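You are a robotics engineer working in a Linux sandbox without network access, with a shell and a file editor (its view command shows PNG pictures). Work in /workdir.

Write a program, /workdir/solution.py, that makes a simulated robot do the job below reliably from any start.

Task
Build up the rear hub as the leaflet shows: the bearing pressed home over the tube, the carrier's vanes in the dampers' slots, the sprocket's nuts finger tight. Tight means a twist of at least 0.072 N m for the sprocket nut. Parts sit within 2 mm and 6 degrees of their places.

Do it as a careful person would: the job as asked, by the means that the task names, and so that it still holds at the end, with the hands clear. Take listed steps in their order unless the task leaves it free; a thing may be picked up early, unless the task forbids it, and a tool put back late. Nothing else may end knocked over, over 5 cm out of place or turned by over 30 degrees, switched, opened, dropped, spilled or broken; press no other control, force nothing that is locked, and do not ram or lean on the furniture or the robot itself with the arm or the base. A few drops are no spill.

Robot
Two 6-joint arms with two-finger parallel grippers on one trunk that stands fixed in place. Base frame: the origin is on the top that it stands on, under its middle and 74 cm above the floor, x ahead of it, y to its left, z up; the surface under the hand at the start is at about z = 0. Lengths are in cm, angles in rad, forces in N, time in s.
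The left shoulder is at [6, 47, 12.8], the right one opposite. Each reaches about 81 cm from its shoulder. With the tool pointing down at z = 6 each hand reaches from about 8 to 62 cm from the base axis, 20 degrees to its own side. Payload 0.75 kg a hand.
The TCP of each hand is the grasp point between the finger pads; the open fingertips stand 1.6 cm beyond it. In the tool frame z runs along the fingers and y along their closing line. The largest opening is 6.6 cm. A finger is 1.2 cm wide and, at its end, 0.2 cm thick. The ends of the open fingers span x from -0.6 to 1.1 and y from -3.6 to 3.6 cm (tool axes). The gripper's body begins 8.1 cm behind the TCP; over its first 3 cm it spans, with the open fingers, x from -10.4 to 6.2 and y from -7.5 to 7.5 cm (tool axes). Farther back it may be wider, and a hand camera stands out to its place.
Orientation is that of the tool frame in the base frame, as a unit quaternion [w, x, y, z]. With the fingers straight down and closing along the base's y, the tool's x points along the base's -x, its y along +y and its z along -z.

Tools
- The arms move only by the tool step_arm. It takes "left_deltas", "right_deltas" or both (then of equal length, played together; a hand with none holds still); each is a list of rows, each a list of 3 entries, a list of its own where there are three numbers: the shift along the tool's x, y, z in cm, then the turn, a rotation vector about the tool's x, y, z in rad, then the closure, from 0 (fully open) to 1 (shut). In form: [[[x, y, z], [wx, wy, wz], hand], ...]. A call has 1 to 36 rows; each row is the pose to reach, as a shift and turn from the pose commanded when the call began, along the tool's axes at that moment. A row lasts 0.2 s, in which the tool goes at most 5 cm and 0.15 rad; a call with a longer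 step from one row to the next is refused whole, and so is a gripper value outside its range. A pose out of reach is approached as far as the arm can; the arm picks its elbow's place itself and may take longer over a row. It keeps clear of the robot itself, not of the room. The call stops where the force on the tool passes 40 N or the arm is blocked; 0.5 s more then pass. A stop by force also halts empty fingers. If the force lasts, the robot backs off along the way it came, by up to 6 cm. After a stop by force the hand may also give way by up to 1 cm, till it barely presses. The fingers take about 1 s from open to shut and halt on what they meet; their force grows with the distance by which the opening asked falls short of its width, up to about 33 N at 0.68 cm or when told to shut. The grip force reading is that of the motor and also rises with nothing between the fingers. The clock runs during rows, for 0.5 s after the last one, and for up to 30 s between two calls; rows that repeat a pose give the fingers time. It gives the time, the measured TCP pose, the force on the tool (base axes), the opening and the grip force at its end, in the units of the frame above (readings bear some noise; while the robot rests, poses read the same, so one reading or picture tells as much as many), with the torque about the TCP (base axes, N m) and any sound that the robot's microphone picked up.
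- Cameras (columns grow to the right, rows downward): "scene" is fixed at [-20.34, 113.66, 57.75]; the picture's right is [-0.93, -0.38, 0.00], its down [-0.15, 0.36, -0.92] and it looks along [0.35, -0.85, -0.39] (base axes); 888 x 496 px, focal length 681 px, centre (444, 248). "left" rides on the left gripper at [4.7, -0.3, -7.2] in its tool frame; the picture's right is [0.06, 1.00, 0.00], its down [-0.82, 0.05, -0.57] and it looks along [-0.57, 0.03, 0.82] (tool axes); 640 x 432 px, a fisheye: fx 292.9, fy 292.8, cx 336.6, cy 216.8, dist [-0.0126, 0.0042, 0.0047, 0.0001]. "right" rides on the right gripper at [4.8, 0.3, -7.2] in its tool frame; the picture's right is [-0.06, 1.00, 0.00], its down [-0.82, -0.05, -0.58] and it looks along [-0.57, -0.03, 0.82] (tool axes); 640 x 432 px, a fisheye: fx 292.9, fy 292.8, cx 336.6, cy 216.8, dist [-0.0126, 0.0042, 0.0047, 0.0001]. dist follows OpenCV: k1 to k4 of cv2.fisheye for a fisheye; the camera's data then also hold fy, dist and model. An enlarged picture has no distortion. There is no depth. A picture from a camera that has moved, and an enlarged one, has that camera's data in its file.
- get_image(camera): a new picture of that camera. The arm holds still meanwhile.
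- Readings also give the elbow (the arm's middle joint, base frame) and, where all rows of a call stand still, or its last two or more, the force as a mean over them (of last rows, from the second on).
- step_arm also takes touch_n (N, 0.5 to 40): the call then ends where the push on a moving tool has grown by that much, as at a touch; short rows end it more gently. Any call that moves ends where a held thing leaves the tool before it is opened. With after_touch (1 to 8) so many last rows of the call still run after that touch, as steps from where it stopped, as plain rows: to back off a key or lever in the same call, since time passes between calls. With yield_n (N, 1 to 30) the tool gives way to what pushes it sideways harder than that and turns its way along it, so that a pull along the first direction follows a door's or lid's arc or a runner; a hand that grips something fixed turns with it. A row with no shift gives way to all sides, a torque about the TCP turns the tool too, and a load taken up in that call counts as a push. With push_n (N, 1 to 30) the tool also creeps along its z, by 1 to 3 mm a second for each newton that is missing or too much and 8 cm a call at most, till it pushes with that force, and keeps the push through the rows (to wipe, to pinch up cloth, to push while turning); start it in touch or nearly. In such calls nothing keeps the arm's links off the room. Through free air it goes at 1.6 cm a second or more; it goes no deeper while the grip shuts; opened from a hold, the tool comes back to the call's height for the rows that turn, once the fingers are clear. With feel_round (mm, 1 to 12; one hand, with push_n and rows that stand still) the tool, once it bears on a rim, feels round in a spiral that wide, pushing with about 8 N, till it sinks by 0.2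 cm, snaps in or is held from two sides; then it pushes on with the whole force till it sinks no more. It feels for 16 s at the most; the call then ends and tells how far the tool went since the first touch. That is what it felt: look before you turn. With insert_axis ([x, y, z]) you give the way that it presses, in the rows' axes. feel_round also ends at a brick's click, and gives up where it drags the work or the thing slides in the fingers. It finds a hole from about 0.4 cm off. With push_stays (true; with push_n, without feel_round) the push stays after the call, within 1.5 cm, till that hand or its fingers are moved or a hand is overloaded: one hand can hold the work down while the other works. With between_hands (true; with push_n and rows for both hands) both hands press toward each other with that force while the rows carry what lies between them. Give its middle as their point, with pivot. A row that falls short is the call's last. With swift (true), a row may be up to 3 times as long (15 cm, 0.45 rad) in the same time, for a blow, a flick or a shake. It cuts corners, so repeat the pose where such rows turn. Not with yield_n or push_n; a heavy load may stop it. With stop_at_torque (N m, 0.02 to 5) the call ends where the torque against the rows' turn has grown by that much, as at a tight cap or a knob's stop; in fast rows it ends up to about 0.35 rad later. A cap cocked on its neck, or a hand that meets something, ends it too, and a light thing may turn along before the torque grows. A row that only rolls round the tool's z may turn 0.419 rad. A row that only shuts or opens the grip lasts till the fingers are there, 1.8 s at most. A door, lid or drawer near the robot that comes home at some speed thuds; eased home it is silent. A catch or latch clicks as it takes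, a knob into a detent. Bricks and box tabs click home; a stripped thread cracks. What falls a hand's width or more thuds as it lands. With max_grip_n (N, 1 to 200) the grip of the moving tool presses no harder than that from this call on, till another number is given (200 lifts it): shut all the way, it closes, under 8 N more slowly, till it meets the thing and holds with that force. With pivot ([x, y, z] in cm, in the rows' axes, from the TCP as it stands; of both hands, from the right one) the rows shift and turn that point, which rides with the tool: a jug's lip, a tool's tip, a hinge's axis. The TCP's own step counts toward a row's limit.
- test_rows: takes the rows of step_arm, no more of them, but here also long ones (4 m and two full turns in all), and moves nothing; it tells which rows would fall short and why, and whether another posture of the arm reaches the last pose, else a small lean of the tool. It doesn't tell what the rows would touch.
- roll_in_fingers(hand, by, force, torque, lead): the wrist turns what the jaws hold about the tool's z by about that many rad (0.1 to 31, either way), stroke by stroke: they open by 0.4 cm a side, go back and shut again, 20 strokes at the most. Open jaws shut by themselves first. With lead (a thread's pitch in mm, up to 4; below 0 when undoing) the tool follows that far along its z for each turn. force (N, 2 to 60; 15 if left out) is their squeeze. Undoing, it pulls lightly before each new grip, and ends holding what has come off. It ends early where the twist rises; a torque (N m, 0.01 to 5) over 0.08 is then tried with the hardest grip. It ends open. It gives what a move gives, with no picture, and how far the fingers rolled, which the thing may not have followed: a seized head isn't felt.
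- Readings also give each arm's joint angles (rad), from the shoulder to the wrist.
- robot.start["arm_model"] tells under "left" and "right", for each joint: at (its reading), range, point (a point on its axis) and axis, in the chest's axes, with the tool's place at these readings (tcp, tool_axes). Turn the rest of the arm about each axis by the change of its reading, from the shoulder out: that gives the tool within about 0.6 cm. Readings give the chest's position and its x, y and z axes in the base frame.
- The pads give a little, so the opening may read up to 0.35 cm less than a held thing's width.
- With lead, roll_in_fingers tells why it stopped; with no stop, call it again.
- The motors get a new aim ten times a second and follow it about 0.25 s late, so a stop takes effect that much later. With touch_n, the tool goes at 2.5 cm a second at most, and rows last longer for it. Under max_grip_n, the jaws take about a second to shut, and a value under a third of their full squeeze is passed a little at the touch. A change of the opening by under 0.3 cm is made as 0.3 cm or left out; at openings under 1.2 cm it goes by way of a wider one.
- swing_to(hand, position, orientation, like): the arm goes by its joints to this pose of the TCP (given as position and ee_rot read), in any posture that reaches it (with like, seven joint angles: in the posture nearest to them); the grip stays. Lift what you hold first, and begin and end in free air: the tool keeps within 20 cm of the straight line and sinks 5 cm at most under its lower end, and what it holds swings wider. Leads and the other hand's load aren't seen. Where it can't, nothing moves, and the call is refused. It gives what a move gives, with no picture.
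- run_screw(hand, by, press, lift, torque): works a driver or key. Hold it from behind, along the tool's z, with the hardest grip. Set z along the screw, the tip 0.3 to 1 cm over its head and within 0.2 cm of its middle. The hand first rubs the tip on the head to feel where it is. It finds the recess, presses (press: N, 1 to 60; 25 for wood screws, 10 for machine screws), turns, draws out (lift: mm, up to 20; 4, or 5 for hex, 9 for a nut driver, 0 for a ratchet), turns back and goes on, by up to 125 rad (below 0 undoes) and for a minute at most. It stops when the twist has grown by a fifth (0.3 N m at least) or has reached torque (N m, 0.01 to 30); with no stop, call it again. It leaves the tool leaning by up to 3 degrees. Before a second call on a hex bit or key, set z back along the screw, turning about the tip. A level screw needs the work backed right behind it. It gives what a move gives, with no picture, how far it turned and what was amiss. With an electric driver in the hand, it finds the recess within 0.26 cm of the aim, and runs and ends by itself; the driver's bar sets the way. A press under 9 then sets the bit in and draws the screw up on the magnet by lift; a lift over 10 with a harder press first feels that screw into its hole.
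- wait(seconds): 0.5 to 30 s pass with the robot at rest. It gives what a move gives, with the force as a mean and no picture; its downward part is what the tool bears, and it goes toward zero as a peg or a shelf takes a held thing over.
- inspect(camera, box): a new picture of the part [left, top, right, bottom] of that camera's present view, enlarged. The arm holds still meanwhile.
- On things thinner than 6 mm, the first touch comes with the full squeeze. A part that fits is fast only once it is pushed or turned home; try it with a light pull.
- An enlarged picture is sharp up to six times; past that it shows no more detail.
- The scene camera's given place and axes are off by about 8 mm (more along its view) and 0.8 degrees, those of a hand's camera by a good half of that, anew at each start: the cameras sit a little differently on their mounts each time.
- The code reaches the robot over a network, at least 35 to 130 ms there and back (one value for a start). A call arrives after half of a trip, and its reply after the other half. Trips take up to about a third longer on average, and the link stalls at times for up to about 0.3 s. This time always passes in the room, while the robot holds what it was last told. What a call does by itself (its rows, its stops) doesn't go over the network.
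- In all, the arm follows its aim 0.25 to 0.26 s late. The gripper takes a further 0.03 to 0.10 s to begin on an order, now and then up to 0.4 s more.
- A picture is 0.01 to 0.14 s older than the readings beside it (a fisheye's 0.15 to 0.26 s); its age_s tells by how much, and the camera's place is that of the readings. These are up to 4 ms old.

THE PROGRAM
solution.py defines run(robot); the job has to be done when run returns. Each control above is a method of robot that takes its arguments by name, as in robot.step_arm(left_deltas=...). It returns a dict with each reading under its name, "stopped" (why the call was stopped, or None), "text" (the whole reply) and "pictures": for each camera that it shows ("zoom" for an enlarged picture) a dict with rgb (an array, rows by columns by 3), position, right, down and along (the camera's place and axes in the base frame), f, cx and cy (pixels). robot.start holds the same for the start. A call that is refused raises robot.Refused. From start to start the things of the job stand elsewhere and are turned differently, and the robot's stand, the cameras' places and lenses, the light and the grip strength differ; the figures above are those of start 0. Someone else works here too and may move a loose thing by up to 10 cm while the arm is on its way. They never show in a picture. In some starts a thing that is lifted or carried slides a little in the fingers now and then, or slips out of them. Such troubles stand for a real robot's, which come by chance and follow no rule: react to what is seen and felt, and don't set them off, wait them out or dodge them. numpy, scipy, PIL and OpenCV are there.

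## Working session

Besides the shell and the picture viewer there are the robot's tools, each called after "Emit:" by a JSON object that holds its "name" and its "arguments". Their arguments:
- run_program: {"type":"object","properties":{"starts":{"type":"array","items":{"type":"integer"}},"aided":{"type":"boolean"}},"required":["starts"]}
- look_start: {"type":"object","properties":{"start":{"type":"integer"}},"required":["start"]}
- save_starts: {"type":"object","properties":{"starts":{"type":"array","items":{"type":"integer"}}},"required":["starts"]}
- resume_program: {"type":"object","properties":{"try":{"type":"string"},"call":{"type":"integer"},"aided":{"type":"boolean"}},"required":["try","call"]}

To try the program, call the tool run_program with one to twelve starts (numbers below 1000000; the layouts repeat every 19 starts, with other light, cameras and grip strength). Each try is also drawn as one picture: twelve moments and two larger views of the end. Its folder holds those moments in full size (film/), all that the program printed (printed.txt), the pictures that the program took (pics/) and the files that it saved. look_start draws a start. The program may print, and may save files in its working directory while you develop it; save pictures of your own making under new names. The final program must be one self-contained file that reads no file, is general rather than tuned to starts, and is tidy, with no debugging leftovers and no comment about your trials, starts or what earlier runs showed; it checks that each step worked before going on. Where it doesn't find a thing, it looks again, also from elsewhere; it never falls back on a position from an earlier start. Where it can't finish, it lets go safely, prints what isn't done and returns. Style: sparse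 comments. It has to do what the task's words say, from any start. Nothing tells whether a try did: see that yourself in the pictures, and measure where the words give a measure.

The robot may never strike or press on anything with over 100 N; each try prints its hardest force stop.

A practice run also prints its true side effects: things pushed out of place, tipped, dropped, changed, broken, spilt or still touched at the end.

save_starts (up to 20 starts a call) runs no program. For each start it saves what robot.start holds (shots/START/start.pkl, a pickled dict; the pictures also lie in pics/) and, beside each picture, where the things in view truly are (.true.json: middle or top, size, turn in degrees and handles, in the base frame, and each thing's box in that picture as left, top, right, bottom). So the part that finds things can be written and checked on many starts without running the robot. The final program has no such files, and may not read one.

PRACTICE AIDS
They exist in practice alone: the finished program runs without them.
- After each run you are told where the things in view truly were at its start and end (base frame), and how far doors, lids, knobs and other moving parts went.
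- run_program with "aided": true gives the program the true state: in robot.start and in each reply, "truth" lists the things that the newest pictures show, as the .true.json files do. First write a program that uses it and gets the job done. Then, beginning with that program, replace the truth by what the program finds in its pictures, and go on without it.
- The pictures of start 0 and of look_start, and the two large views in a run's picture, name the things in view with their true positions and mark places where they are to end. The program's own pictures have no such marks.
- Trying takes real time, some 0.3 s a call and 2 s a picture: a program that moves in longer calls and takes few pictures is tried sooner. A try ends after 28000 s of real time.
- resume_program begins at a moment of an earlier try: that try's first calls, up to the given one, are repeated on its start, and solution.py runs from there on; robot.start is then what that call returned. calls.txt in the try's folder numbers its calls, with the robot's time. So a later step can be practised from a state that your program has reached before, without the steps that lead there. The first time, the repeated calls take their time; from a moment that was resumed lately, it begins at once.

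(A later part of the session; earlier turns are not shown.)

Emit:
{"name": "run_program", "arguments": {"starts": [263,264,267,268,274,275,276,277,278,279,280,286], "aided": true}}

```text
start 263: the program ran to its end; ended at 1652 s after 845 calls; force stops 0; side effects: none; picture: runs/041_start263/film.png
truly, at the start (base frame, cm): rear wheel hub middle [31.7, 10.5, 3.5], turned -91.0 degrees; distance tube middle [46.1, 17.4, 2.4], turned -43.0 degrees; rubber damper middle [31.4, -38.8, 1.2], turned -91.0 degrees; rubber damper middle [29.3, -13.2, 1.2], turned -50.0 degrees; rubber damper middle [35.7, -27.5, 1.2], turned -150.0 degrees; rubber damper middle [59.6, -26.0, 1.2], turned -37.0 degrees; sprocket carrier middle [43.0, -8.3, 2.3], turned -88.0 degrees; rear sprocket middle [39.5, 31.0, 2.5], turned -90.0 degrees; wheel bearing middle [14.7, -8.4, 0.6], turned 29.0 degrees; sprocket nut middle [20.7, 12.4, 0.5], turned -149.0 degrees; sprocket nut middle [21.0, 31.5, 0.5], turned 105.0 degrees; sprocket nut middle [44.9, 46.3, 0.5], turned -72.0 degrees; sprocket nut middle [9.1, 29.2, 0.5], turned -98.0 degrees; leaflet middle [64.6, 9.3, 13.3], turned -94.0 degrees
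truly, at the end (base frame, cm): rear wheel hub middle [23.5, -0.5, 3.5], turned -103.0 degrees; distance tube middle [23.5, -0.5, 3.4], turned -58.0 degrees; rubber damper middle [22.6, -4.2, 5.8], turned -103.0 degrees; rubber damper middle [19.7, 0.5, 5.8], turned 167.0 degrees; sprocket carrier middle [23.5, -0.4, 7.7], turned -103.0 degrees; rear sprocket middle [23.5, -0.4, 8.0], turned -103.0 degrees; sprocket nut middle [25.9, -4.2, 8.8], turned -172.0 degrees; sprocket nut middle [19.7, -2.8, 8.8], turned 70.0 degrees; sprocket nut middle [27.3, 2.0, 8.8], turned -171.0 degrees; sprocket nut middle [21.1, 3.4, 8.8], turned -110.0 degrees
calls 845 hitches 11

start 264: the program ran to its end; ended at 1400 s after 766 calls; force stops 0; side effects: none; picture: runs/041_start264/film.png
truly, at the start (base frame, cm): rear wheel hub middle [27.1, 7.1, 3.5], turned -6.0 degrees; distance tube middle [17.5, 18.7, 2.4], turned -109.0 degrees; rubber damper middle [52.3, -38.6, 1.2], turned 159.0 degrees; rubber damper middle [25.2, -34.0, 1.2], turned -123.0 degrees; rubber damper middle [35.9, -32.9, 1.2], turned 10.0 degrees; rubber damper middle [21.9, -23.5, 1.2], turned 176.0 degrees; sprocket carrier middle [40.9, -18.3, 2.3], turned -95.0 degrees; rear sprocket middle [39.5, 26.0, 2.5], turned -90.0 degrees; wheel bearing middle [22.8, -8.9, 0.6], turned -60.0 degrees; sprocket nut middle [21.4, 37.6, 0.5], turned 116.0 degrees; sprocket nut middle [14.9, 7.0, 0.5], turned 78.0 degrees; sprocket nut middle [52.7, 23.5, 0.5], turned 93.0 degrees; sprocket nut middle [25.8, 23.1, 0.5], turned 143.0 degrees; leaflet middle [61.7, -1.6, 13.3], turned -87.0 degrees
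truly, at the end (base frame, cm): rear wheel hub middle [23.5, -2.2, 3.5], turned -11.0 degrees; distance tube middle [23.5, -2.3, 3.4], turned -117.0 degrees; rubber damper middle [24.3, 1.5, 5.8], turned 78.0 degrees; rubber damper middle [22.8, -6.0, 5.8], turned -102.0 degrees; rubber damper middle [27.4, -3.0, 5.8], turned -12.0 degrees; rubber damper middle [19.8, -1.4, 5.8], turned 168.0 degrees; sprocket carrier middle [23.6, -2.2, 7.7], turned -101.0 degrees; rear sprocket middle [23.5, -2.2, 8.0], turned 169.0 degrees; wheel bearing middle [23.5, -2.2, 6.5], turned -28.0 degrees; sprocket nut middle [21.1, 1.5, 8.8], turned 73.0 degrees; sprocket nut middle [19.8, -4.7, 8.8], turned 73.0 degrees; sprocket nut middle [26.1, -5.9, 8.8], turned 43.0 degrees; sprocket nut middle [27.3, 0.3, 8.8], turned 130.0 degrees
calls 766 hitches 10

start 267: the program ran to its end; ended at 1332 s after 753 calls; force stops 0; side effects: none; picture: runs/041_start267/film.png
truly, at the start (base frame, cm): rear wheel hub middle [29.2, 9.0, 3.5], turned -88.0 degrees; distance tube middle [15.8, 1.5, 2.4], turned -160.0 degrees; rubber damper middle [10.2, -20.0, 1.2], turned -155.0 degrees; rubber damper middle [7.1, -9.9, 1.2], turned 23.0 degrees; rubber damper middle [42.2, -19.3, 1.2], turned -36.0 degrees; rubber damper middle [35.6, -28.7, 1.2], turned -87.0 degrees; sprocket carrier middle [27.7, -12.7, 2.3], turned -77.0 degrees; rear sprocket middle [29.5, 26.0, 2.5], turned -90.0 degrees; wheel bearing middle [19.6, -34.3, 0.6], turned -117.0 degrees; sprocket nut middle [8.4, 32.2, 0.5], turned -35.0 degrees; sprocket nut middle [7.0, 5.1, 0.5], turned 94.0 degrees; sprocket nut middle [10.9, 8.5, 0.5], turned 78.0 degrees; sprocket nut middle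 [19.9, 36.7, 0.5], turned -11.0 degrees; leaflet middle [52.5, 7.6, 13.3], turned -89.0 degrees
truly, at the end (base frame, cm): rear wheel hub middle [19.8, 0.9, 3.5], turned -98.0 degrees; distance tube middle [19.8, 0.8, 3.4], turned -143.0 degrees; rubber damper middle [20.4, 4.7, 5.8], turned 82.0 degrees; rubber damper middle [19.3, -2.9, 5.8], turned -98.0 degrees; sprocket carrier middle [19.8, 0.9, 7.7], turned -98.0 degrees; rear sprocket middle [19.8, 0.9, 8.0], turned 172.0 degrees; sprocket nut middle [17.1, 4.5, 8.8], turned -45.0 degrees; sprocket nut middle [16.2, -1.8, 8.8], turned 164.0 degrees; sprocket nut middle [22.5, -2.7, 8.8], turned 75.0 degrees; sprocket nut middle [23.4, 3.6, 8.8], turned -58.0 degrees
calls 753 hitches 5

start 268: the program ran to its end; ended at 1791 s after 924 calls; force stops 0; side effects: none; picture: runs/041_start268/film.png
truly, at the start (base frame, cm): rear wheel hub middle [30.7, -7.5, 3.5], turned -89.0 degrees; distance tube middle [40.2, -21.7, 2.4], turned 91.0 degrees; rubber damper middle [13.8, 1.3, 1.2], turned -133.0 degrees; rubber damper middle [6.7, -14.9, 1.2], turned 125.0 degrees; rubber damper middle [31.7, -27.0, 1.2], turned 114.0 degrees; rubber damper middle [43.7, -15.1, 1.2], turned -17.0 degrees; sprocket carrier middle [50.5, -38.1, 2.3], turned -155.0 degrees; rear sprocket middle [34.5, 21.0, 2.5], turned -90.0 degrees; wheel bearing middle [14.1, 10.5, 0.6], turned 68.0 degrees; sprocket nut middle [39.9, 7.5, 0.5], turned 57.0 degrees; sprocket nut middle [33.4, 7.9, 0.5], turned 147.0 degrees; sprocket nut middle [47.6, 1.0, 0.5], turned -96.0 degrees; sprocket nut middle [8.2, 24.8, 0.5], turned 106.0 degrees; leaflet middle [61.7, 4.4, 13.3], turned -87.0 degrees
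truly, at the end (base frame, cm): rear wheel hub middle [20.3, 0.2, 3.5], turned -84.0 degrees; distance tube middle [20.2, 0.2, 3.4], turned 116.0 degrees; rubber damper middle [16.5, -0.2, 5.8], turned -174.0 degrees; rubber damper middle [20.0, 4.1, 5.8], turned 96.0 degrees; rubber damper middle [24.2, 0.6, 5.8], turned 5.0 degrees; sprocket carrier middle [20.3, 0.2, 7.7], turned 6.0 degrees; rear sprocket middle [20.3, 0.2, 8.0], turned -174.0 degrees; wheel bearing middle [20.3, 0.2, 6.5], turned 52.0 degrees; sprocket nut middle [16.8, 3.0, 8.8], turned 122.0 degrees; sprocket nut middle [23.1, 3.7, 8.8], turned -92.0 degrees; sprocket nut middle [23.8, -2.6, 8.8], turned -91.0 degrees; sprocket nut middle [17.5, -3.3, 8.8], turned 118.0 degrees
calls 924 hitches 15

start 274: the program ran to its end; ended at 1695 s after 899 calls; force stops 0; side effects: none; picture: runs/041_start274/film.png
truly, at the start (base frame, cm): rear wheel hub middle [33.0, -6.3, 3.5], turned -82.0 degrees; distance tube middle [21.2, 2.0, 2.4], turned -167.0 degrees; rubber damper middle [29.3, -32.6, 1.2], turned -91.0 degrees; rubber damper middle [23.2, -23.6, 1.2], turned 171.0 degrees; rubber damper middle [13.7, -33.1, 1.2], turned 68.0 degrees; rubber damper middle [38.8, -39.8, 1.2], turned 38.0 degrees; sprocket carrier middle [45.4, -25.4, 2.3], turned -109.0 degrees; rear sprocket middle [39.5, 16.0, 2.5], turned -90.0 degrees; wheel bearing middle [13.4, 0.2, 0.6], turned 23.0 degrees; sprocket nut middle [10.2, -9.2, 0.5], turned 97.0 degrees; sprocket nut middle [17.6, 14.7, 0.5], turned 24.0 degrees; sprocket nut middle [29.4, 12.0, 0.5], turned 153.0 degrees; sprocket nut middle [32.5, 26.6, 0.5], turned 32.0 degrees; leaflet middle [66.0, -6.4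, 13.3], turned -89.0 degrees
truly, at the end (base frame, cm): rear wheel hub middle [25.8, -1.8, 3.5], turned -84.0 degrees; distance tube middle [25.8, -1.9, 3.4], turned -143.0 degrees; rubber damper middle [26.2, -5.6, 5.8], turned -85.0 degrees; rubber damper middle [22.0, -2.1, 5.8], turned -174.0 degrees; rubber damper middle [29.7, -1.4, 5.8], turned 6.0 degrees; rubber damper middle [25.4, 2.1, 5.8], turned 96.0 degrees; sprocket carrier middle [25.8, -1.8, 7.7], turned -84.0 degrees; rear sprocket middle [25.8, -1.7, 8.0], turned -174.0 degrees; wheel bearing middle [25.8, -1.8, 6.5], turned 4.0 degrees; sprocket nut middle [22.9, -5.3, 8.8], turned 91.0 degrees; sprocket nut middle [28.6, 1.7, 8.8], turned 30.0 degrees; sprocket nut middle [29.3, -4.6, 8.8], turned -152.0 degrees; sprocket nut middle [22.2, 1.1, 8.8], turned -2.0 degrees
calls 899 hitches 9

start 275: the program ran to its end; ended at 2010 s after 959 calls; force stops 0; side effects: none; picture: runs/041_start275/film.png
truly, at the start (base frame, cm): rear wheel hub middle [30.5, -5.0, 3.5], turned -80.0 degrees; distance tube middle [23.4, -25.2, 2.4], turned 53.0 degrees; rubber damper middle [11.3, -25.2, 1.2], turned -97.0 degrees; rubber damper middle [41.7, -48.6, 1.2], turned 30.0 degrees; rubber damper middle [46.7, -0.8, 1.2], turned 32.0 degrees; rubber damper middle [25.1, -44.7, 1.2], turned -112.0 degrees; sprocket carrier middle [35.2, -26.0, 2.3], turned 45.0 degrees; rear sprocket middle [39.5, 16.0, 2.5], turned -90.0 degrees; wheel bearing middle [42.5, -40.6, 0.6], turned 166.0 degrees; sprocket nut middle [31.1, 30.3, 0.5], turned 79.0 degrees; sprocket nut middle [48.8, 20.2, 0.5], turned 105.0 degrees; sprocket nut middle [11.2, 19.5, 0.5], turned -33.0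 degrees; sprocket nut middle [49.4, 6.2, 0.5], turned -89.0 degrees; leaflet middle [63.2, -5.5, 13.3], turned -95.0 degrees
truly, at the end (base frame, cm): rear wheel hub middle [24.0, -0.9, 3.5], turned -83.0 degrees; distance tube middle [23.9, -1.0, 3.4], turned 78.0 degrees; rubber damper middle [23.6, 2.9, 5.8], turned 97.0 degrees; rubber damper middle [27.9, -0.4, 5.8], turned 7.0 degrees; sprocket carrier middle [24.0, -0.8, 7.7], turned 97.0 degrees; rear sprocket middle [24.1, -0.8, 8.0], turned -173.0 degrees; wheel bearing middle [24.0, -0.9, 6.5], turned -143.0 degrees; sprocket nut middle [20.5, 2.0, 8.8], turned 3.0 degrees; sprocket nut middle [21.2, -4.3, 8.8], turned -105.0 degrees; sprocket nut middle [26.8, 2.8, 8.8], turned 151.0 degrees; sprocket nut middle [27.5, -3.6, 8.8], turned -91.0 degrees
calls 959 hitches 15

start 276: the program ran to its end; ended at 1308 s after 779 calls; force stops 1, the hardest at 40 N; side effects: none; picture: runs/041_start276/film.png
truly, at the start (base frame, cm): rear wheel hub middle [13.7, 13.1, 3.5], turned 103.0 degrees; distance tube middle [34.7, -44.5, 2.4], turned 24.0 degrees; rubber damper middle [20.7, -5.0, 1.2], turned 152.0 degrees; rubber damper middle [8.9, -8.2, 1.2], turned -148.0 degrees; rubber damper middle [50.5, -38.1, 1.2], turned -7.0 degrees; rubber damper middle [20.6, -25.7, 1.2], turned -124.0 degrees; sprocket carrier middle [39.3, -23.9, 2.3], turned 5.0 degrees; rear sprocket middle [39.5, 16.0, 2.5], turned -90.0 degrees; wheel bearing middle [36.8, -36.1, 0.6], turned 48.0 degrees; sprocket nut middle [29.1, 22.2, 0.5], turned 35.0 degrees; sprocket nut middle [45.3, 0.3, 0.5], turned 111.0 degrees; sprocket nut middle [32.7, 1.6, 0.5], turned -99.0 degrees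; sprocket nut middle [22.9, 25.4, 0.5], turned 100.0 degrees; leaflet middle [65.4, -15.5, 13.3], turned -90.0 degrees
truly, at the end (base frame, cm): rear wheel hub middle [20.4, 0.0, 3.5], turned 105.0 degrees; distance tube middle [20.3, 0.1, 3.4], turned -38.0 degrees; rubber damper middle [19.4, 3.7, 5.8], turned 105.0 degrees; rubber damper middle [16.7, -1.1, 5.8], turned -164.0 degrees; rubber damper middle [24.2, 1.0, 5.8], turned 15.0 degrees; rubber damper middle [21.4, -3.7, 5.8], turned -76.0 degrees; sprocket carrier middle [20.4, 0.0, 7.7], turned 16.0 degrees; rear sprocket middle [20.4, 0.1, 8.0], turned -164.0 degrees; wheel bearing middle [20.4, 0.0, 6.5], turned 104.0 degrees; sprocket nut middle [16.5, 2.2, 8.8], turned 6.0 degrees; sprocket nut middle [24.3, -2.2, 8.8], turned 27.0 degrees; sprocket nut middle [22.6, 3.9, 8.8], turned -111.0 degrees; sprocket nut middle [18.2, -3.9, 8.8], turned 53.0 degrees
calls 779 hitches 7

start 277: the program ran to its end; ended at 1517 s after 806 calls; force stops 0; side effects: none; picture: runs/041_start277/film.png
truly, at the start (base frame, cm): rear wheel hub middle [30.0, -5.1, 3.5], turned -86.0 degrees; distance tube middle [38.5, -43.3, 2.4], turned 158.0 degrees; rubber damper middle [21.8, -19.2, 1.2], turned 24.0 degrees; rubber damper middle [21.5, -31.1, 1.2], turned -180.0 degrees; rubber damper middle [43.9, -7.6, 1.2], turned 159.0 degrees; rubber damper middle [22.5, -40.8, 1.2], turned -70.0 degrees; sprocket carrier middle [44.2, -23.7, 2.3], turned 36.0 degrees; rear sprocket middle [39.5, 16.0, 2.5], turned -90.0 degrees; wheel bearing middle [39.1, -37.7, 0.6], turned 180.0 degrees; sprocket nut middle [19.0, -0.6, 0.5], turned -120.0 degrees; sprocket nut middle [52.6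, 5.4, 0.5], turned -4.0 degrees; sprocket nut middle [15.4, -0.5, 0.5], turned 110.0 degrees; sprocket nut middle [27.6, 31.5, 0.5], turned 124.0 degrees; leaflet middle [66.3, -1.7, 13.3], turned -89.0 degrees
truly, at the end (base frame, cm): rear wheel hub middle [22.5, -1.2, 3.5], turned -85.0 degrees; distance tube middle [22.6, -1.2, 3.4], turned -128.0 degrees; rubber damper middle [22.9, -5.0, 5.8], turned -86.0 degrees; rubber damper middle [18.7, -1.5, 5.8], turned -175.0 degrees; rubber damper middle [22.3, 2.7, 5.8], turned 94.0 degrees; rubber damper middle [26.5, -0.9, 5.8], turned 4.0 degrees; sprocket carrier middle [22.6, -1.2, 7.7], turned -175.0 degrees; rear sprocket middle [22.6, -1.2, 8.0], turned -175.0 degrees; wheel bearing middle [22.5, -1.2, 6.5], turned -125.0 degrees; sprocket nut middle [19.2, 1.7, 8.8], turned 176.0 degrees; sprocket nut middle [19.7, -4.7, 8.8], turned 28.0 degrees; sprocket nut middle [26.0, -4.1, 8.8], turned 87.0 degrees; sprocket nut middle [25.5, 2.2, 8.8], turned 87.0 degrees
calls 806 hitches 8

start 278: the program ran to its end; ended at 1608 s after 867 calls; force stops 0; side effects: none; picture: runs/041_start278/film.png
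truly, at the start (base frame, cm): rear wheel hub middle [32.9, 3.6, 3.5], turned 92.0 degrees; distance tube middle [31.1, -33.2, 2.4], turned -149.0 degrees; rubber damper middle [45.7, -34.7, 1.2], turned 89.0 degrees; rubber damper middle [19.6, -13.0, 1.2], turned -8.0 degrees; rubber damper middle [21.0, -29.3, 1.2], turned -55.0 degrees; rubber damper middle [40.5, -40.8, 1.2], turned 89.0 degrees; sprocket carrier middle [31.9, -15.6, 2.3], turned -78.0 degrees; rear sprocket middle [34.5, 21.0, 2.5], turned -90.0 degrees; wheel bearing middle [20.3, 0.4, 0.6], turned 46.0 degrees; sprocket nut middle [15.7, 22.7, 0.5], turned -118.0 degrees; sprocket nut middle [14.8, 1.0, 0.5], turned 144.0 degrees; sprocket nut middle [34.7, 28.4, 0.5], turned 147.0 degrees; sprocket nut middle [21.9, 6.4, 0.5], turned -68.0 degrees; leaflet middle [57.5, -6.4, 13.3], turned -80.0 degrees
truly, at the end (base frame, cm): rear wheel hub middle [20.9, 0.6, 3.5], turned 89.0 degrees; distance tube middle [21.0, 0.7, 3.4], turned -150.0 degrees; rubber damper middle [21.0, 4.5, 5.8], turned 88.0 degrees; rubber damper middle [24.8, 0.6, 5.8], turned -2.0 degrees; rubber damper middle [20.8, -3.1, 5.8], turned -91.0 degrees; rubber damper middle [17.1, 0.7, 5.8], turned 179.0 degrees; sprocket carrier middle [21.0, 0.6, 7.7], turned -92.0 degrees; rear sprocket middle [20.9, 0.6, 8.0], turned -92.0 degrees; wheel bearing middle [20.9, 0.6, 6.5], turned 36.0 degrees; sprocket nut middle [17.9, 3.9, 8.8], turned -100.0 degrees; sprocket nut middle [17.7, -2.5, 8.8], turned 140.0 degrees; sprocket nut middle [24.1, -2.7, 8.8], turned 141.0 degrees; sprocket nut middle [24.3, 3.7, 8.8], turned -98.0 degrees
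calls 867 hitches 13

start 279: the program ran to its end; ended at 1375 s after 764 calls; force stops 0; side effects: none; picture: runs/041_start279/film.png
truly, at the start (base frame, cm): rear wheel hub middle [19.3, -0.2, 3.5], turned 176.0 degrees; distance tube middle [5.5, -7.6, 2.4], turned 60.0 degrees; rubber damper middle [47.4, -37.0, 1.2], turned -77.0 degrees; rubber damper middle [35.0, -36.6, 1.2], turned -162.0 degrees; rubber damper middle [41.1, -18.1, 1.2], turned 111.0 degrees; rubber damper middle [23.6, -30.5, 1.2], turned -133.0 degrees; sprocket carrier middle [44.3, -2.8, 2.3], turned -151.0 degrees; rear sprocket middle [39.5, 26.0, 2.5], turned -90.0 degrees; wheel bearing middle [21.9, -13.5, 0.6], turned -117.0 degrees; sprocket nut middle [23.4, 25.9, 0.5], turned 176.0 degrees; sprocket nut middle [42.8, 40.8, 0.5], turned 16.0 degrees; sprocket nut middle [27.1, 26.6, 0.5], turned 117.0 degrees; sprocket nut middle [26.1, 32.7, 0.5], turned 144.0 degrees; leaflet middle [67.2, 6.6, 13.3], turned -90.0 degrees
truly, at the end (base frame, cm): rear wheel hub middle [21.8, -2.1, 3.5], turned 175.0 degrees; rubber damper middle [25.7, -2.5, 5.8], turned -5.0 degrees; rubber damper middle [22.2, 1.7, 5.8], turned 85.0 degrees; rubber damper middle [17.9, -1.8, 5.8], turned 175.0 degrees; sprocket carrier middle [21.9, -2.2, 7.7], turned -95.0 degrees; rear sprocket middle [21.9, -2.1, 8.0], turned 175.0 degrees; wheel bearing middle [21.8, -2.1, 6.5], turned -128.0 degrees; sprocket nut middle [19.0, 1.3, 8.8], turned 138.0 degrees; sprocket nut middle [25.3, 0.7, 8.8], turned -43.0 degrees; sprocket nut middle [18.4, -5.0, 8.8], turned 77.0 degrees; sprocket nut middle [24.7, -5.6, 8.8], turned 122.0 degrees
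calls 764 hitches 7

start 280: the program ran to its end; ended at 1406 s after 742 calls; force stops 0; side effects: none; picture: runs/041_start280/film.png
truly, at the start (base frame, cm): rear wheel hub middle [25.8, -7.9, 3.5], turned 111.0 degrees; distance tube middle [16.9, -21.2, 2.4], turned 180.0 degrees; rubber damper middle [24.0, -38.6, 1.2], turned -100.0 degrees; rubber damper middle [36.2, -39.9, 1.2], turned -42.0 degrees; rubber damper middle [20.6, -47.1, 1.2], turned 106.0 degrees; rubber damper middle [37.6, -60.0, 1.2], turned -14.0 degrees; sprocket carrier middle [34.2, -25.8, 2.3], turned 178.0 degrees; rear sprocket middle [34.5, 11.0, 2.5], turned -90.0 degrees; wheel bearing middle [5.5, -26.6, 0.6], turned -72.0 degrees; sprocket nut middle [22.8, 16.5, 0.5], turned 21.0 degrees; sprocket nut middle [18.8, 25.5, 0.5], turned -95.0 degrees; sprocket nut middle [39.4, -13.5, 0.5], turned 166.0 degrees; sprocket nut middle [40.1, -3.0, 0.5], turned -93.0 degrees; leaflet middle [54.4, -6.5, 13.3], turned -90.0 degrees
truly, at the end (base frame, cm): rear wheel hub middle [23.7, -2.0, 3.5], turned 110.0 degrees; distance tube middle [23.6, -2.1, 3.4], turned 174.0 degrees; rubber damper middle [25.0, -5.6, 5.8], turned -70.0 degrees; rubber damper middle [27.4, -0.7, 5.8], turned 20.0 degrees; sprocket carrier middle [23.7, -2.0, 7.7], turned -160.0 degrees; rear sprocket middle [23.7, -2.0, 8.0], turned -70.0 degrees; sprocket nut middle [25.6, 2.1, 8.8], turned 14.0 degrees; sprocket nut middle [19.7, -0.1, 8.8], turned -105.0 degrees; sprocket nut middle [21.8, -6.1, 8.8], turned 161.0 degrees; sprocket nut middle [27.8, -3.9, 8.8], turned 163.0 degrees
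calls 742 hitches 6

start 286: the program ran to its end; ended at 1267 s after 721 calls; force stops 0; side effects: none; picture: runs/041_start286/film.png
truly, at the start (base frame, cm): rear wheel hub middle [29.2, 9.0, 3.5], turned -88.0 degrees; distance tube middle [15.8, 1.5, 2.4], turned -160.0 degrees; rubber damper middle [10.2, -20.0, 1.2], turned -155.0 degrees; rubber damper middle [7.1, -9.9, 1.2], turned 23.0 degrees; rubber damper middle [42.2, -19.3, 1.2], turned -36.0 degrees; rubber damper middle [35.6, -28.7, 1.2], turned -87.0 degrees; sprocket carrier middle [27.7, -12.7, 2.3], turned -77.0 degrees; rear sprocket middle [29.5, 26.0, 2.5], turned -90.0 degrees; wheel bearing middle [19.6, -34.3, 0.6], turned -117.0 degrees; sprocket nut middle [8.4, 32.2, 0.5], turned -35.0 degrees; sprocket nut middle [7.0, 5.1, 0.5], turned 94.0 degrees; sprocket nut middle [10.9, 8.5, 0.5], turned 78.0 degrees; sprocket nut middle [19.9, 36.7, 0.5], turned -11.0 degrees; leaflet middle [52.5, 7.6, 13.3], turned -89.0 degrees
truly, at the end (base frame, cm): rear wheel hub middle [22.5, 0.4, 3.5], turned -97.0 degrees; rubber damper middle [23.1, 4.2, 5.8], turned 82.0 degrees; sprocket carrier middle [22.5, 0.4, 7.7], turned -98.0 degrees; rear sprocket middle [22.5, 0.4, 8.0], turned 173.0 degrees; sprocket nut middle [19.8, 4.0, 8.8], turned -43.0 degrees; sprocket nut middle [18.9, -2.3, 8.8], turned 106.0 degrees; sprocket nut middle [25.2, -3.2, 8.8], turned 146.0 degrees; sprocket nut middle [26.1, 3.2, 8.8], turned -100.0 degrees
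calls 721 hitches 3
```

```bash
cd /workdir && ls && wc -l src/*.py && cat mk.sh sm.sh
```

```text
__pycache__
c1.py
c2.py
c3.py
c4.py
c5.py
cs.py
cs2.py
d1.py
d2.py
d3.py
d4.py
d5.py
d6.py
dd.py
dev.py
devrobot.py
drops.py
ev.py
f1.py
f2.py
f3.py
f4.py
f5.py
f6.py
f7.py
gt.py
gt240.pkl
gt241.pkl
gt242.pkl
gt243.pkl
gt244.pkl
gt245.pkl
gt246.pkl
gt248.pkl
gt250.pkl
gt257.pkl
gv.py
hp.py
lay.py
lg.py
loc.py
lv.py
m1.py
m2.py
m3.py
meas.py
mem.py
mk.sh
mont.py
pic.py
pics
pl.py
rp.py
runs
s1.py
s2.py
s3.py
s4.py
s5.py
s6.py
s7.py
shots
sl.py
sl1.pkl
sl2.pkl
sl3.py
sl4.py
sl5.py
sl6.py
sl7.py
sm.sh
solution.py
src
src_old
src_v2
src_v3
src_v4
src_v5
src_v6
src_v7
st.py
start0
sub.py
sv.py
t1.py
t2.py
t3.py
t4.py
t5.py
tmp
vt.py
x1.py
x10.py
x11.py
x12.py
x13.py
x2.py
x2a.py
x3.py
x4.py
x4a.py
x5.py
x6.py
x7.py
x8.py
x9.py
xdev.py
xdrop.py
xlib.py
xres.py
   350 src/a_geom.py
   205 src/b_view.py
    77 src/c_kin.py
   243 src/d_arm.py
    37 src/e_cal.py
   309 src/f_table.py
    72 src/g_grips.py
   339 src/h_bench.py
   415 src/i_job.py
  2047 total
#!/bin/bash
# mk.sh extra...  builds solution.py from src + extras
cd /workdir; cat src/[a-y]_*.py "$@" > solution.py; python3 -m py_compile solution.py
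#!/bin/bash
# sm.sh RUNNO: hitches per start
for d in runs/$1_start*; do echo "== ${d#runs/} $(grep -c . $d/calls.txt) calls; $(grep -i 'not done' $d/printed.txt | cut -c1-200)"; grep -E "HITCH|FIND|PLAY" $d/trace.txt | sed 's/!! HITCH//; s/; the commanded.*//; s/(the readings.*//; s/  */ /g' | cut -c1-110 | head -${2:-25}; done
```

```bash
cd /workdir && ./sm.sh 041 2>&1 | head -150
```

```text
== 041_start263 845 calls; 
 244 forced drop damper (19.84 0.59 8.61 | 166.1 tilt 0.1) hub dist 3.9
 247 the damper slipped out of the fingers
 261 FIND damper fitted (19.79 0.60 4.58 | 166.1 tilt 0.0)
 310 forced drop carrier (25.41 -2.57 9.86 | -13.7 tilt 0.5) hub dist 2.8
 313 the carrier slipped out of the fingers
 326 FIND carrier askew (27.26 -6.84 4.02 | 119.1 tilt 44.3)
 371 forced drop carrier (23.45 -0.53 9.03 | 75.8 tilt 0.2) hub dist 0.0
 374 the carrier slipped out of the fingers
 387 FIND carrier fitted (23.45 -0.50 5.36 | 75.8 tilt 0.0)
 402 the sprocket slipped out of the fingers
 416 FIND sprocket askew (39.97 30.55 2.16 | -1.3 tilt 0.2)
 428 forced drop sprocket (39.15 29.71 5.15 | 179.5 tilt 0.9) hub dist 34.1
 431 the sprocket slipped out of the fingers
 445 FIND sprocket askew (39.23 29.33 2.23 | -0.7 tilt 0.2)
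 476 forced drop sprocket (24.39 2.45 12.54 | 173.2 tilt 0.5) hub dist 3.1
 479 the sprocket slipped out of the fingers
 493 FIND sprocket askew (27.97 12.28 2.39 | 6.7 tilt 18.2)
 827 PLAY [0.00 -0.00 1.19 deg | 0.05 -0.04 0.00]
 844 PLAY [0.00 -0.00 0.04 deg | -0.02 -0.09 0.00]
== 041_start264 766 calls; 
 85 forced drop bearing (14.01 -15.97 2.68 | 90.2 tilt 0.2) hub dist 27.1
 88 the bearing slipped out of the fingers
 102 FIND bearing (13.99 -16.00 0.00 | 0.0 tilt 0.0)
 136 forced drop tube (24.21 -0.78 8.47 | -77.4 tilt 0.5) hub dist 1.1
 139 the tube slipped out of the fingers
 152 FIND tube askew (24.07 -2.04 4.60 | 0.3 tilt 12.5)
 320 forced drop damper (23.47 -5.52 5.88 | -101.8 tilt 0.4) hub dist 3.9
 323 the damper slipped out of the fingers
 337 FIND damper fitted (23.37 -5.43 4.49 | -101.0 tilt 0.0)
 358 forced drop damper (24.94 2.14 6.64 | 79.0 tilt 0.3) hub dist 3.9
 361 the damper slipped out of the fingers
 375 FIND damper fitted (24.79 2.21 4.51 | 79.3 tilt 0.0)
 597 forced drop nut (20.55 -4.44 11.06 | -159.7 tilt 0.4) hub dist 4.5
 600 the nut slipped out of the fingers
 614 FIND nut fitted (20.45 -4.20 8.91 | -10.0 tilt 0.0)
 745 PLAY [-0.00 -0.00 0.51 deg | -0.12 0.03 0.00]
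 765 PLAY [-0.00 -0.00 -0.18 deg | -0.02 0.02 0.00]
== 041_start267 753 calls; 
 86 forced drop tube (19.98 -21.91 3.27 | 67.8 tilt 0.1) hub dist 32.4
 89 the tube slipped out of the fingers
 103 FIND tube askew (18.90 -21.31 0.82 | 73.6 tilt 88.8)
 417 forced drop sprocket (19.99 1.03 9.59 | -8.6 tilt 0.4) hub dist 0.0
 420 the sprocket slipped out of the fingers
 434 FIND sprocket fitted (19.96 1.01 7.57 | 172.1 tilt 0.0)
 646 the nut needs another grip
 729 PLAY [-0.00 0.00 1.45 deg | -0.01 -0.05 0.00]
 752 PLAY [0.00 -0.00 -0.02 deg | -0.00 -0.01 0.00]
== 041_start268 924 calls; 
 82 forced drop damper (17.84 20.14 2.52 | -132.0 tilt 0.4) hub dist 30.4
 85 the damper slipped out of the fingers
 99 FIND damper (17.70 20.41 0.00 | -141.8 tilt 0.0)
 308 forced drop carrier (27.39 -1.96 9.21 | 8.4 tilt 1.7) hub dist 7.9
 311 the carrier slipped out of the fingers
 324 FIND carrier askew (25.66 -1.84 4.70 | 20.3 tilt 52.5)
 365 forced drop carrier (24.61 -2.35 9.95 | 8.0 tilt 0.6) hub dist 5.4
 368 the carrier slipped out of the fingers
 381 FIND carrier askew (27.21 -0.46 4.50 | 88.1 tilt 50.1)
 452 forced drop sprocket (27.67 8.26 12.77 | 42.4 tilt 0.9) hub dist 11.4
 455 the sprocket slipped out of the fingers
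 468 FIND sprocket askew (29.42 9.36 2.26 | 131.9 tilt 17.7)
 516 the nut is not where it was
 530 forced drop nut (8.24 24.55 2.79 | 166.0 tilt 0.7) hub dist 27.1
 533 the nut slipped out of the fingers
 547 FIND nut (8.33 24.15 0.00 | -12.9 tilt 0.0)
 635 stopped in row 3 (right hand): the held thing left the tool
 659 the nut is not where it was
 674 forced drop nut (39.89 0.06 2.37 | -160.2 tilt 0.3) hub dist 19.4
 677 the nut slipped out of the fingers
 691 FIND nut (39.92 -0.00 0.00 | 20.2 tilt 0.0)
 906 PLAY [-0.00 0.00 1.35 deg | -0.04 0.04 0.00]
 923 PLAY [-0.00 -0.00 0.23 deg | -0.03 0.03 0.00]
== 041_start274 899 calls; 
 317 forced drop carrier (26.04 -2.42 9.63 | 6.2 tilt 1.1) hub dist 0.8
 320 the carrier slipped out of the fingers
 333 FIND carrier askew (26.52 -2.28 7.08 | 8.2 tilt 11.5)
 376 forced drop carrier (24.99 -2.13 9.11 | 5.6 tilt 0.4) hub dist 0.4
 379 the carrier slipped out of the fingers
 392 FIND carrier fitted (25.34 -2.10 5.45 | -84.4 tilt 0.0)
 403 forced drop sprocket (38.99 15.70 3.97 | 180.0 tilt 0.3) hub dist 22.4
 406 the sprocket slipped out of the fingers
 420 FIND sprocket askew (38.97 15.74 2.20 | 0.4 tilt 0.2)
 451 forced drop sprocket (31.66 3.64 12.72 | -163.3 tilt 1.1) hub dist 8.5
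 454 the sprocket slipped out of the fingers
 524 FIND sprocket askew (31.32 3.74 5.50 | 8.8 tilt 46.4)
 534 the hand does not get to its place
 880 PLAY [-0.00 0.00 1.68 deg | -0.07 0.03 -0.00]
 898 PLAY [-0.00 0.00 -0.27 deg | -0.00 -0.04 -0.00]
== 041_start275 959 calls; 
 340 forced drop sprocket (24.25 -0.94 9.78 | 11.8 tilt 0.6) hub dist 0.2
 345 forced drop sprocket (24.34 -0.94 9.94 | 10.7 tilt 2.4) hub dist 0.2
 348 the sprocket slipped out of the fingers
 362 FIND sprocket askew (24.25 -1.01 7.69 | 97.2 tilt 0.4)
 387 FIND sprocket fitted (24.17 -0.78 7.71 | -78.2 tilt 0.0)
 474 forced drop nut (26.82 2.66 12.44 | -142.2 tilt 0.6) hub dist 4.4
 477 the nut slipped out of the fingers
 490 FIND nut askew (25.88 4.94 9.38 | -76.0 tilt 176.7)
 503 the nut sits badly in the fingers
 522 FIND nut askew (26.38 15.63 0.85 | 90.9 tilt 93.9)
 627 forced drop nut (22.20 -4.41 11.49 | -169.4 tilt 0.9) hub dist 3.9
 630 the nut slipped out of the fingers
 644 FIND nut askew (23.94 -4.46 9.28 | -157.5 tilt 169.9)
 678 FIND nut askew (23.54 -18.18 0.80 | 9.0 tilt 74.1)
 680 the nut is not where it was
 693 FIND nut askew (24.54 -18.02 0.86 | -165.5 tilt 100.2)
 696 the nut is not where it was
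 709 FIND nut askew (23.48 -18.18 0.81 | 3.7 tilt 77.7)
 712 the nut is not where it was
 725 FIND nut askew (24.50 -18.05 0.86 | 101.8 tilt 99.4)
 727 the nut is not where it was
 740 FIND nut askew (24.52 -18.05 0.86 | -170.9 tilt 101.0)
 742 the nut is not where it was
 755 FIND nut askew (24.52 -18.03 0.86 | -169.2 tilt 100.4)
 757 the nut is not where it was
== 041_start276 779 calls; 
 123 stopped in row 8 (left hand): the force on the tool passed its limit at 40 N 
 155 forced drop tube (35.95 -21.34 5.94 | 42.8 tilt 0.4) hub dist 26.1
 158 the tube slipped out of the fingers
 172 FIND tube askew (36.00 -21.10 2.33 | 0.0 tilt 0.5)
 186 forced drop tube (36.14 -12.09 2.50 | 45.0 tilt 0.4) hub dist 19.5
 189 the tube slipped out of the fingers
 203 FIND tube askew (36.20 -13.15 0.82 | 5.2 tilt 89.9)
 296 the damper needs another grip
 430 forced drop carrier (20.78 -0.05 6.67 | 14.4 tilt 0.2) hub dist 0.1
 761 PLAY [-0.00 -0.00 1.49 deg | -0.09 -0.03 0.00]
 778 PLAY [-0.00 -0.00 -0.36 deg | -0.02 -0.02 0.00]
== 041_start277 806 calls; 
 87 forced drop nut (15.48 1.21 2.32 | -137.4 tilt 1.0) hub dist 16.7
 90 the nut slipped out of the fingers
 104 FIND nut (15.52 1.08 0.00 | -11.5 tilt 0.0)
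 371 forced drop carrier (33.61 -4.41 9.13 | 4.7 tilt 1.3) hub dist 10.7
 374 the carrier slipped out of the fingers
 387 FIND carrier askew (32.12 -4.40 3.32 | -160.9 tilt 36.7)
 431 forced drop carrier (23.19 -1.19 9.23 | 4.3 tilt 0.3) hub dist 0.2
 434 the carrier slipped out of the fingers
 447 FIND carrier fitted (23.42 -1.20 5.47 | -175.5 tilt 0.0)
 474 forced drop sprocket (23.60 -1.58 9.22 | 4.9 tilt 0.3) hub dist 0.2
 477 the sprocket slipped out of the fingers
 491 FIND sprocket fitted (23.63 -1.42 7.43 | 4.8 tilt 0.0)
 778 PLAY [-0.00 0.00 1.15 deg | -0.12 -0.05 -0.00]
 805 PLAY [-0.00 0.00 -0.23 deg | -0.06 0.00 0.00]
== 041_start278 867 calls; 
 104 forced drop bearing (20.25 0.31 1.41 | 44.9 tilt 0.5) hub dist 13.2
 107 the bearing slipped out of the fingers
 121 FIND bearing (20.26 0.34 0.00 | 0.3 tilt 0.0)
 134 forced drop bearing (19.95 -0.55 5.92 | 46.3 tilt 0.3) hub dist 13.7
 137 the bearing slipped out of the fingers
 151 FIND bearing (19.20 -0.32 0.00 | 0.0 tilt 0.0)
 224 forced drop tube (28.24 -8.21 8.48 | 59.5 tilt 0.7) hub dist 8.3
 227 the tube slipped out of the fingers
```

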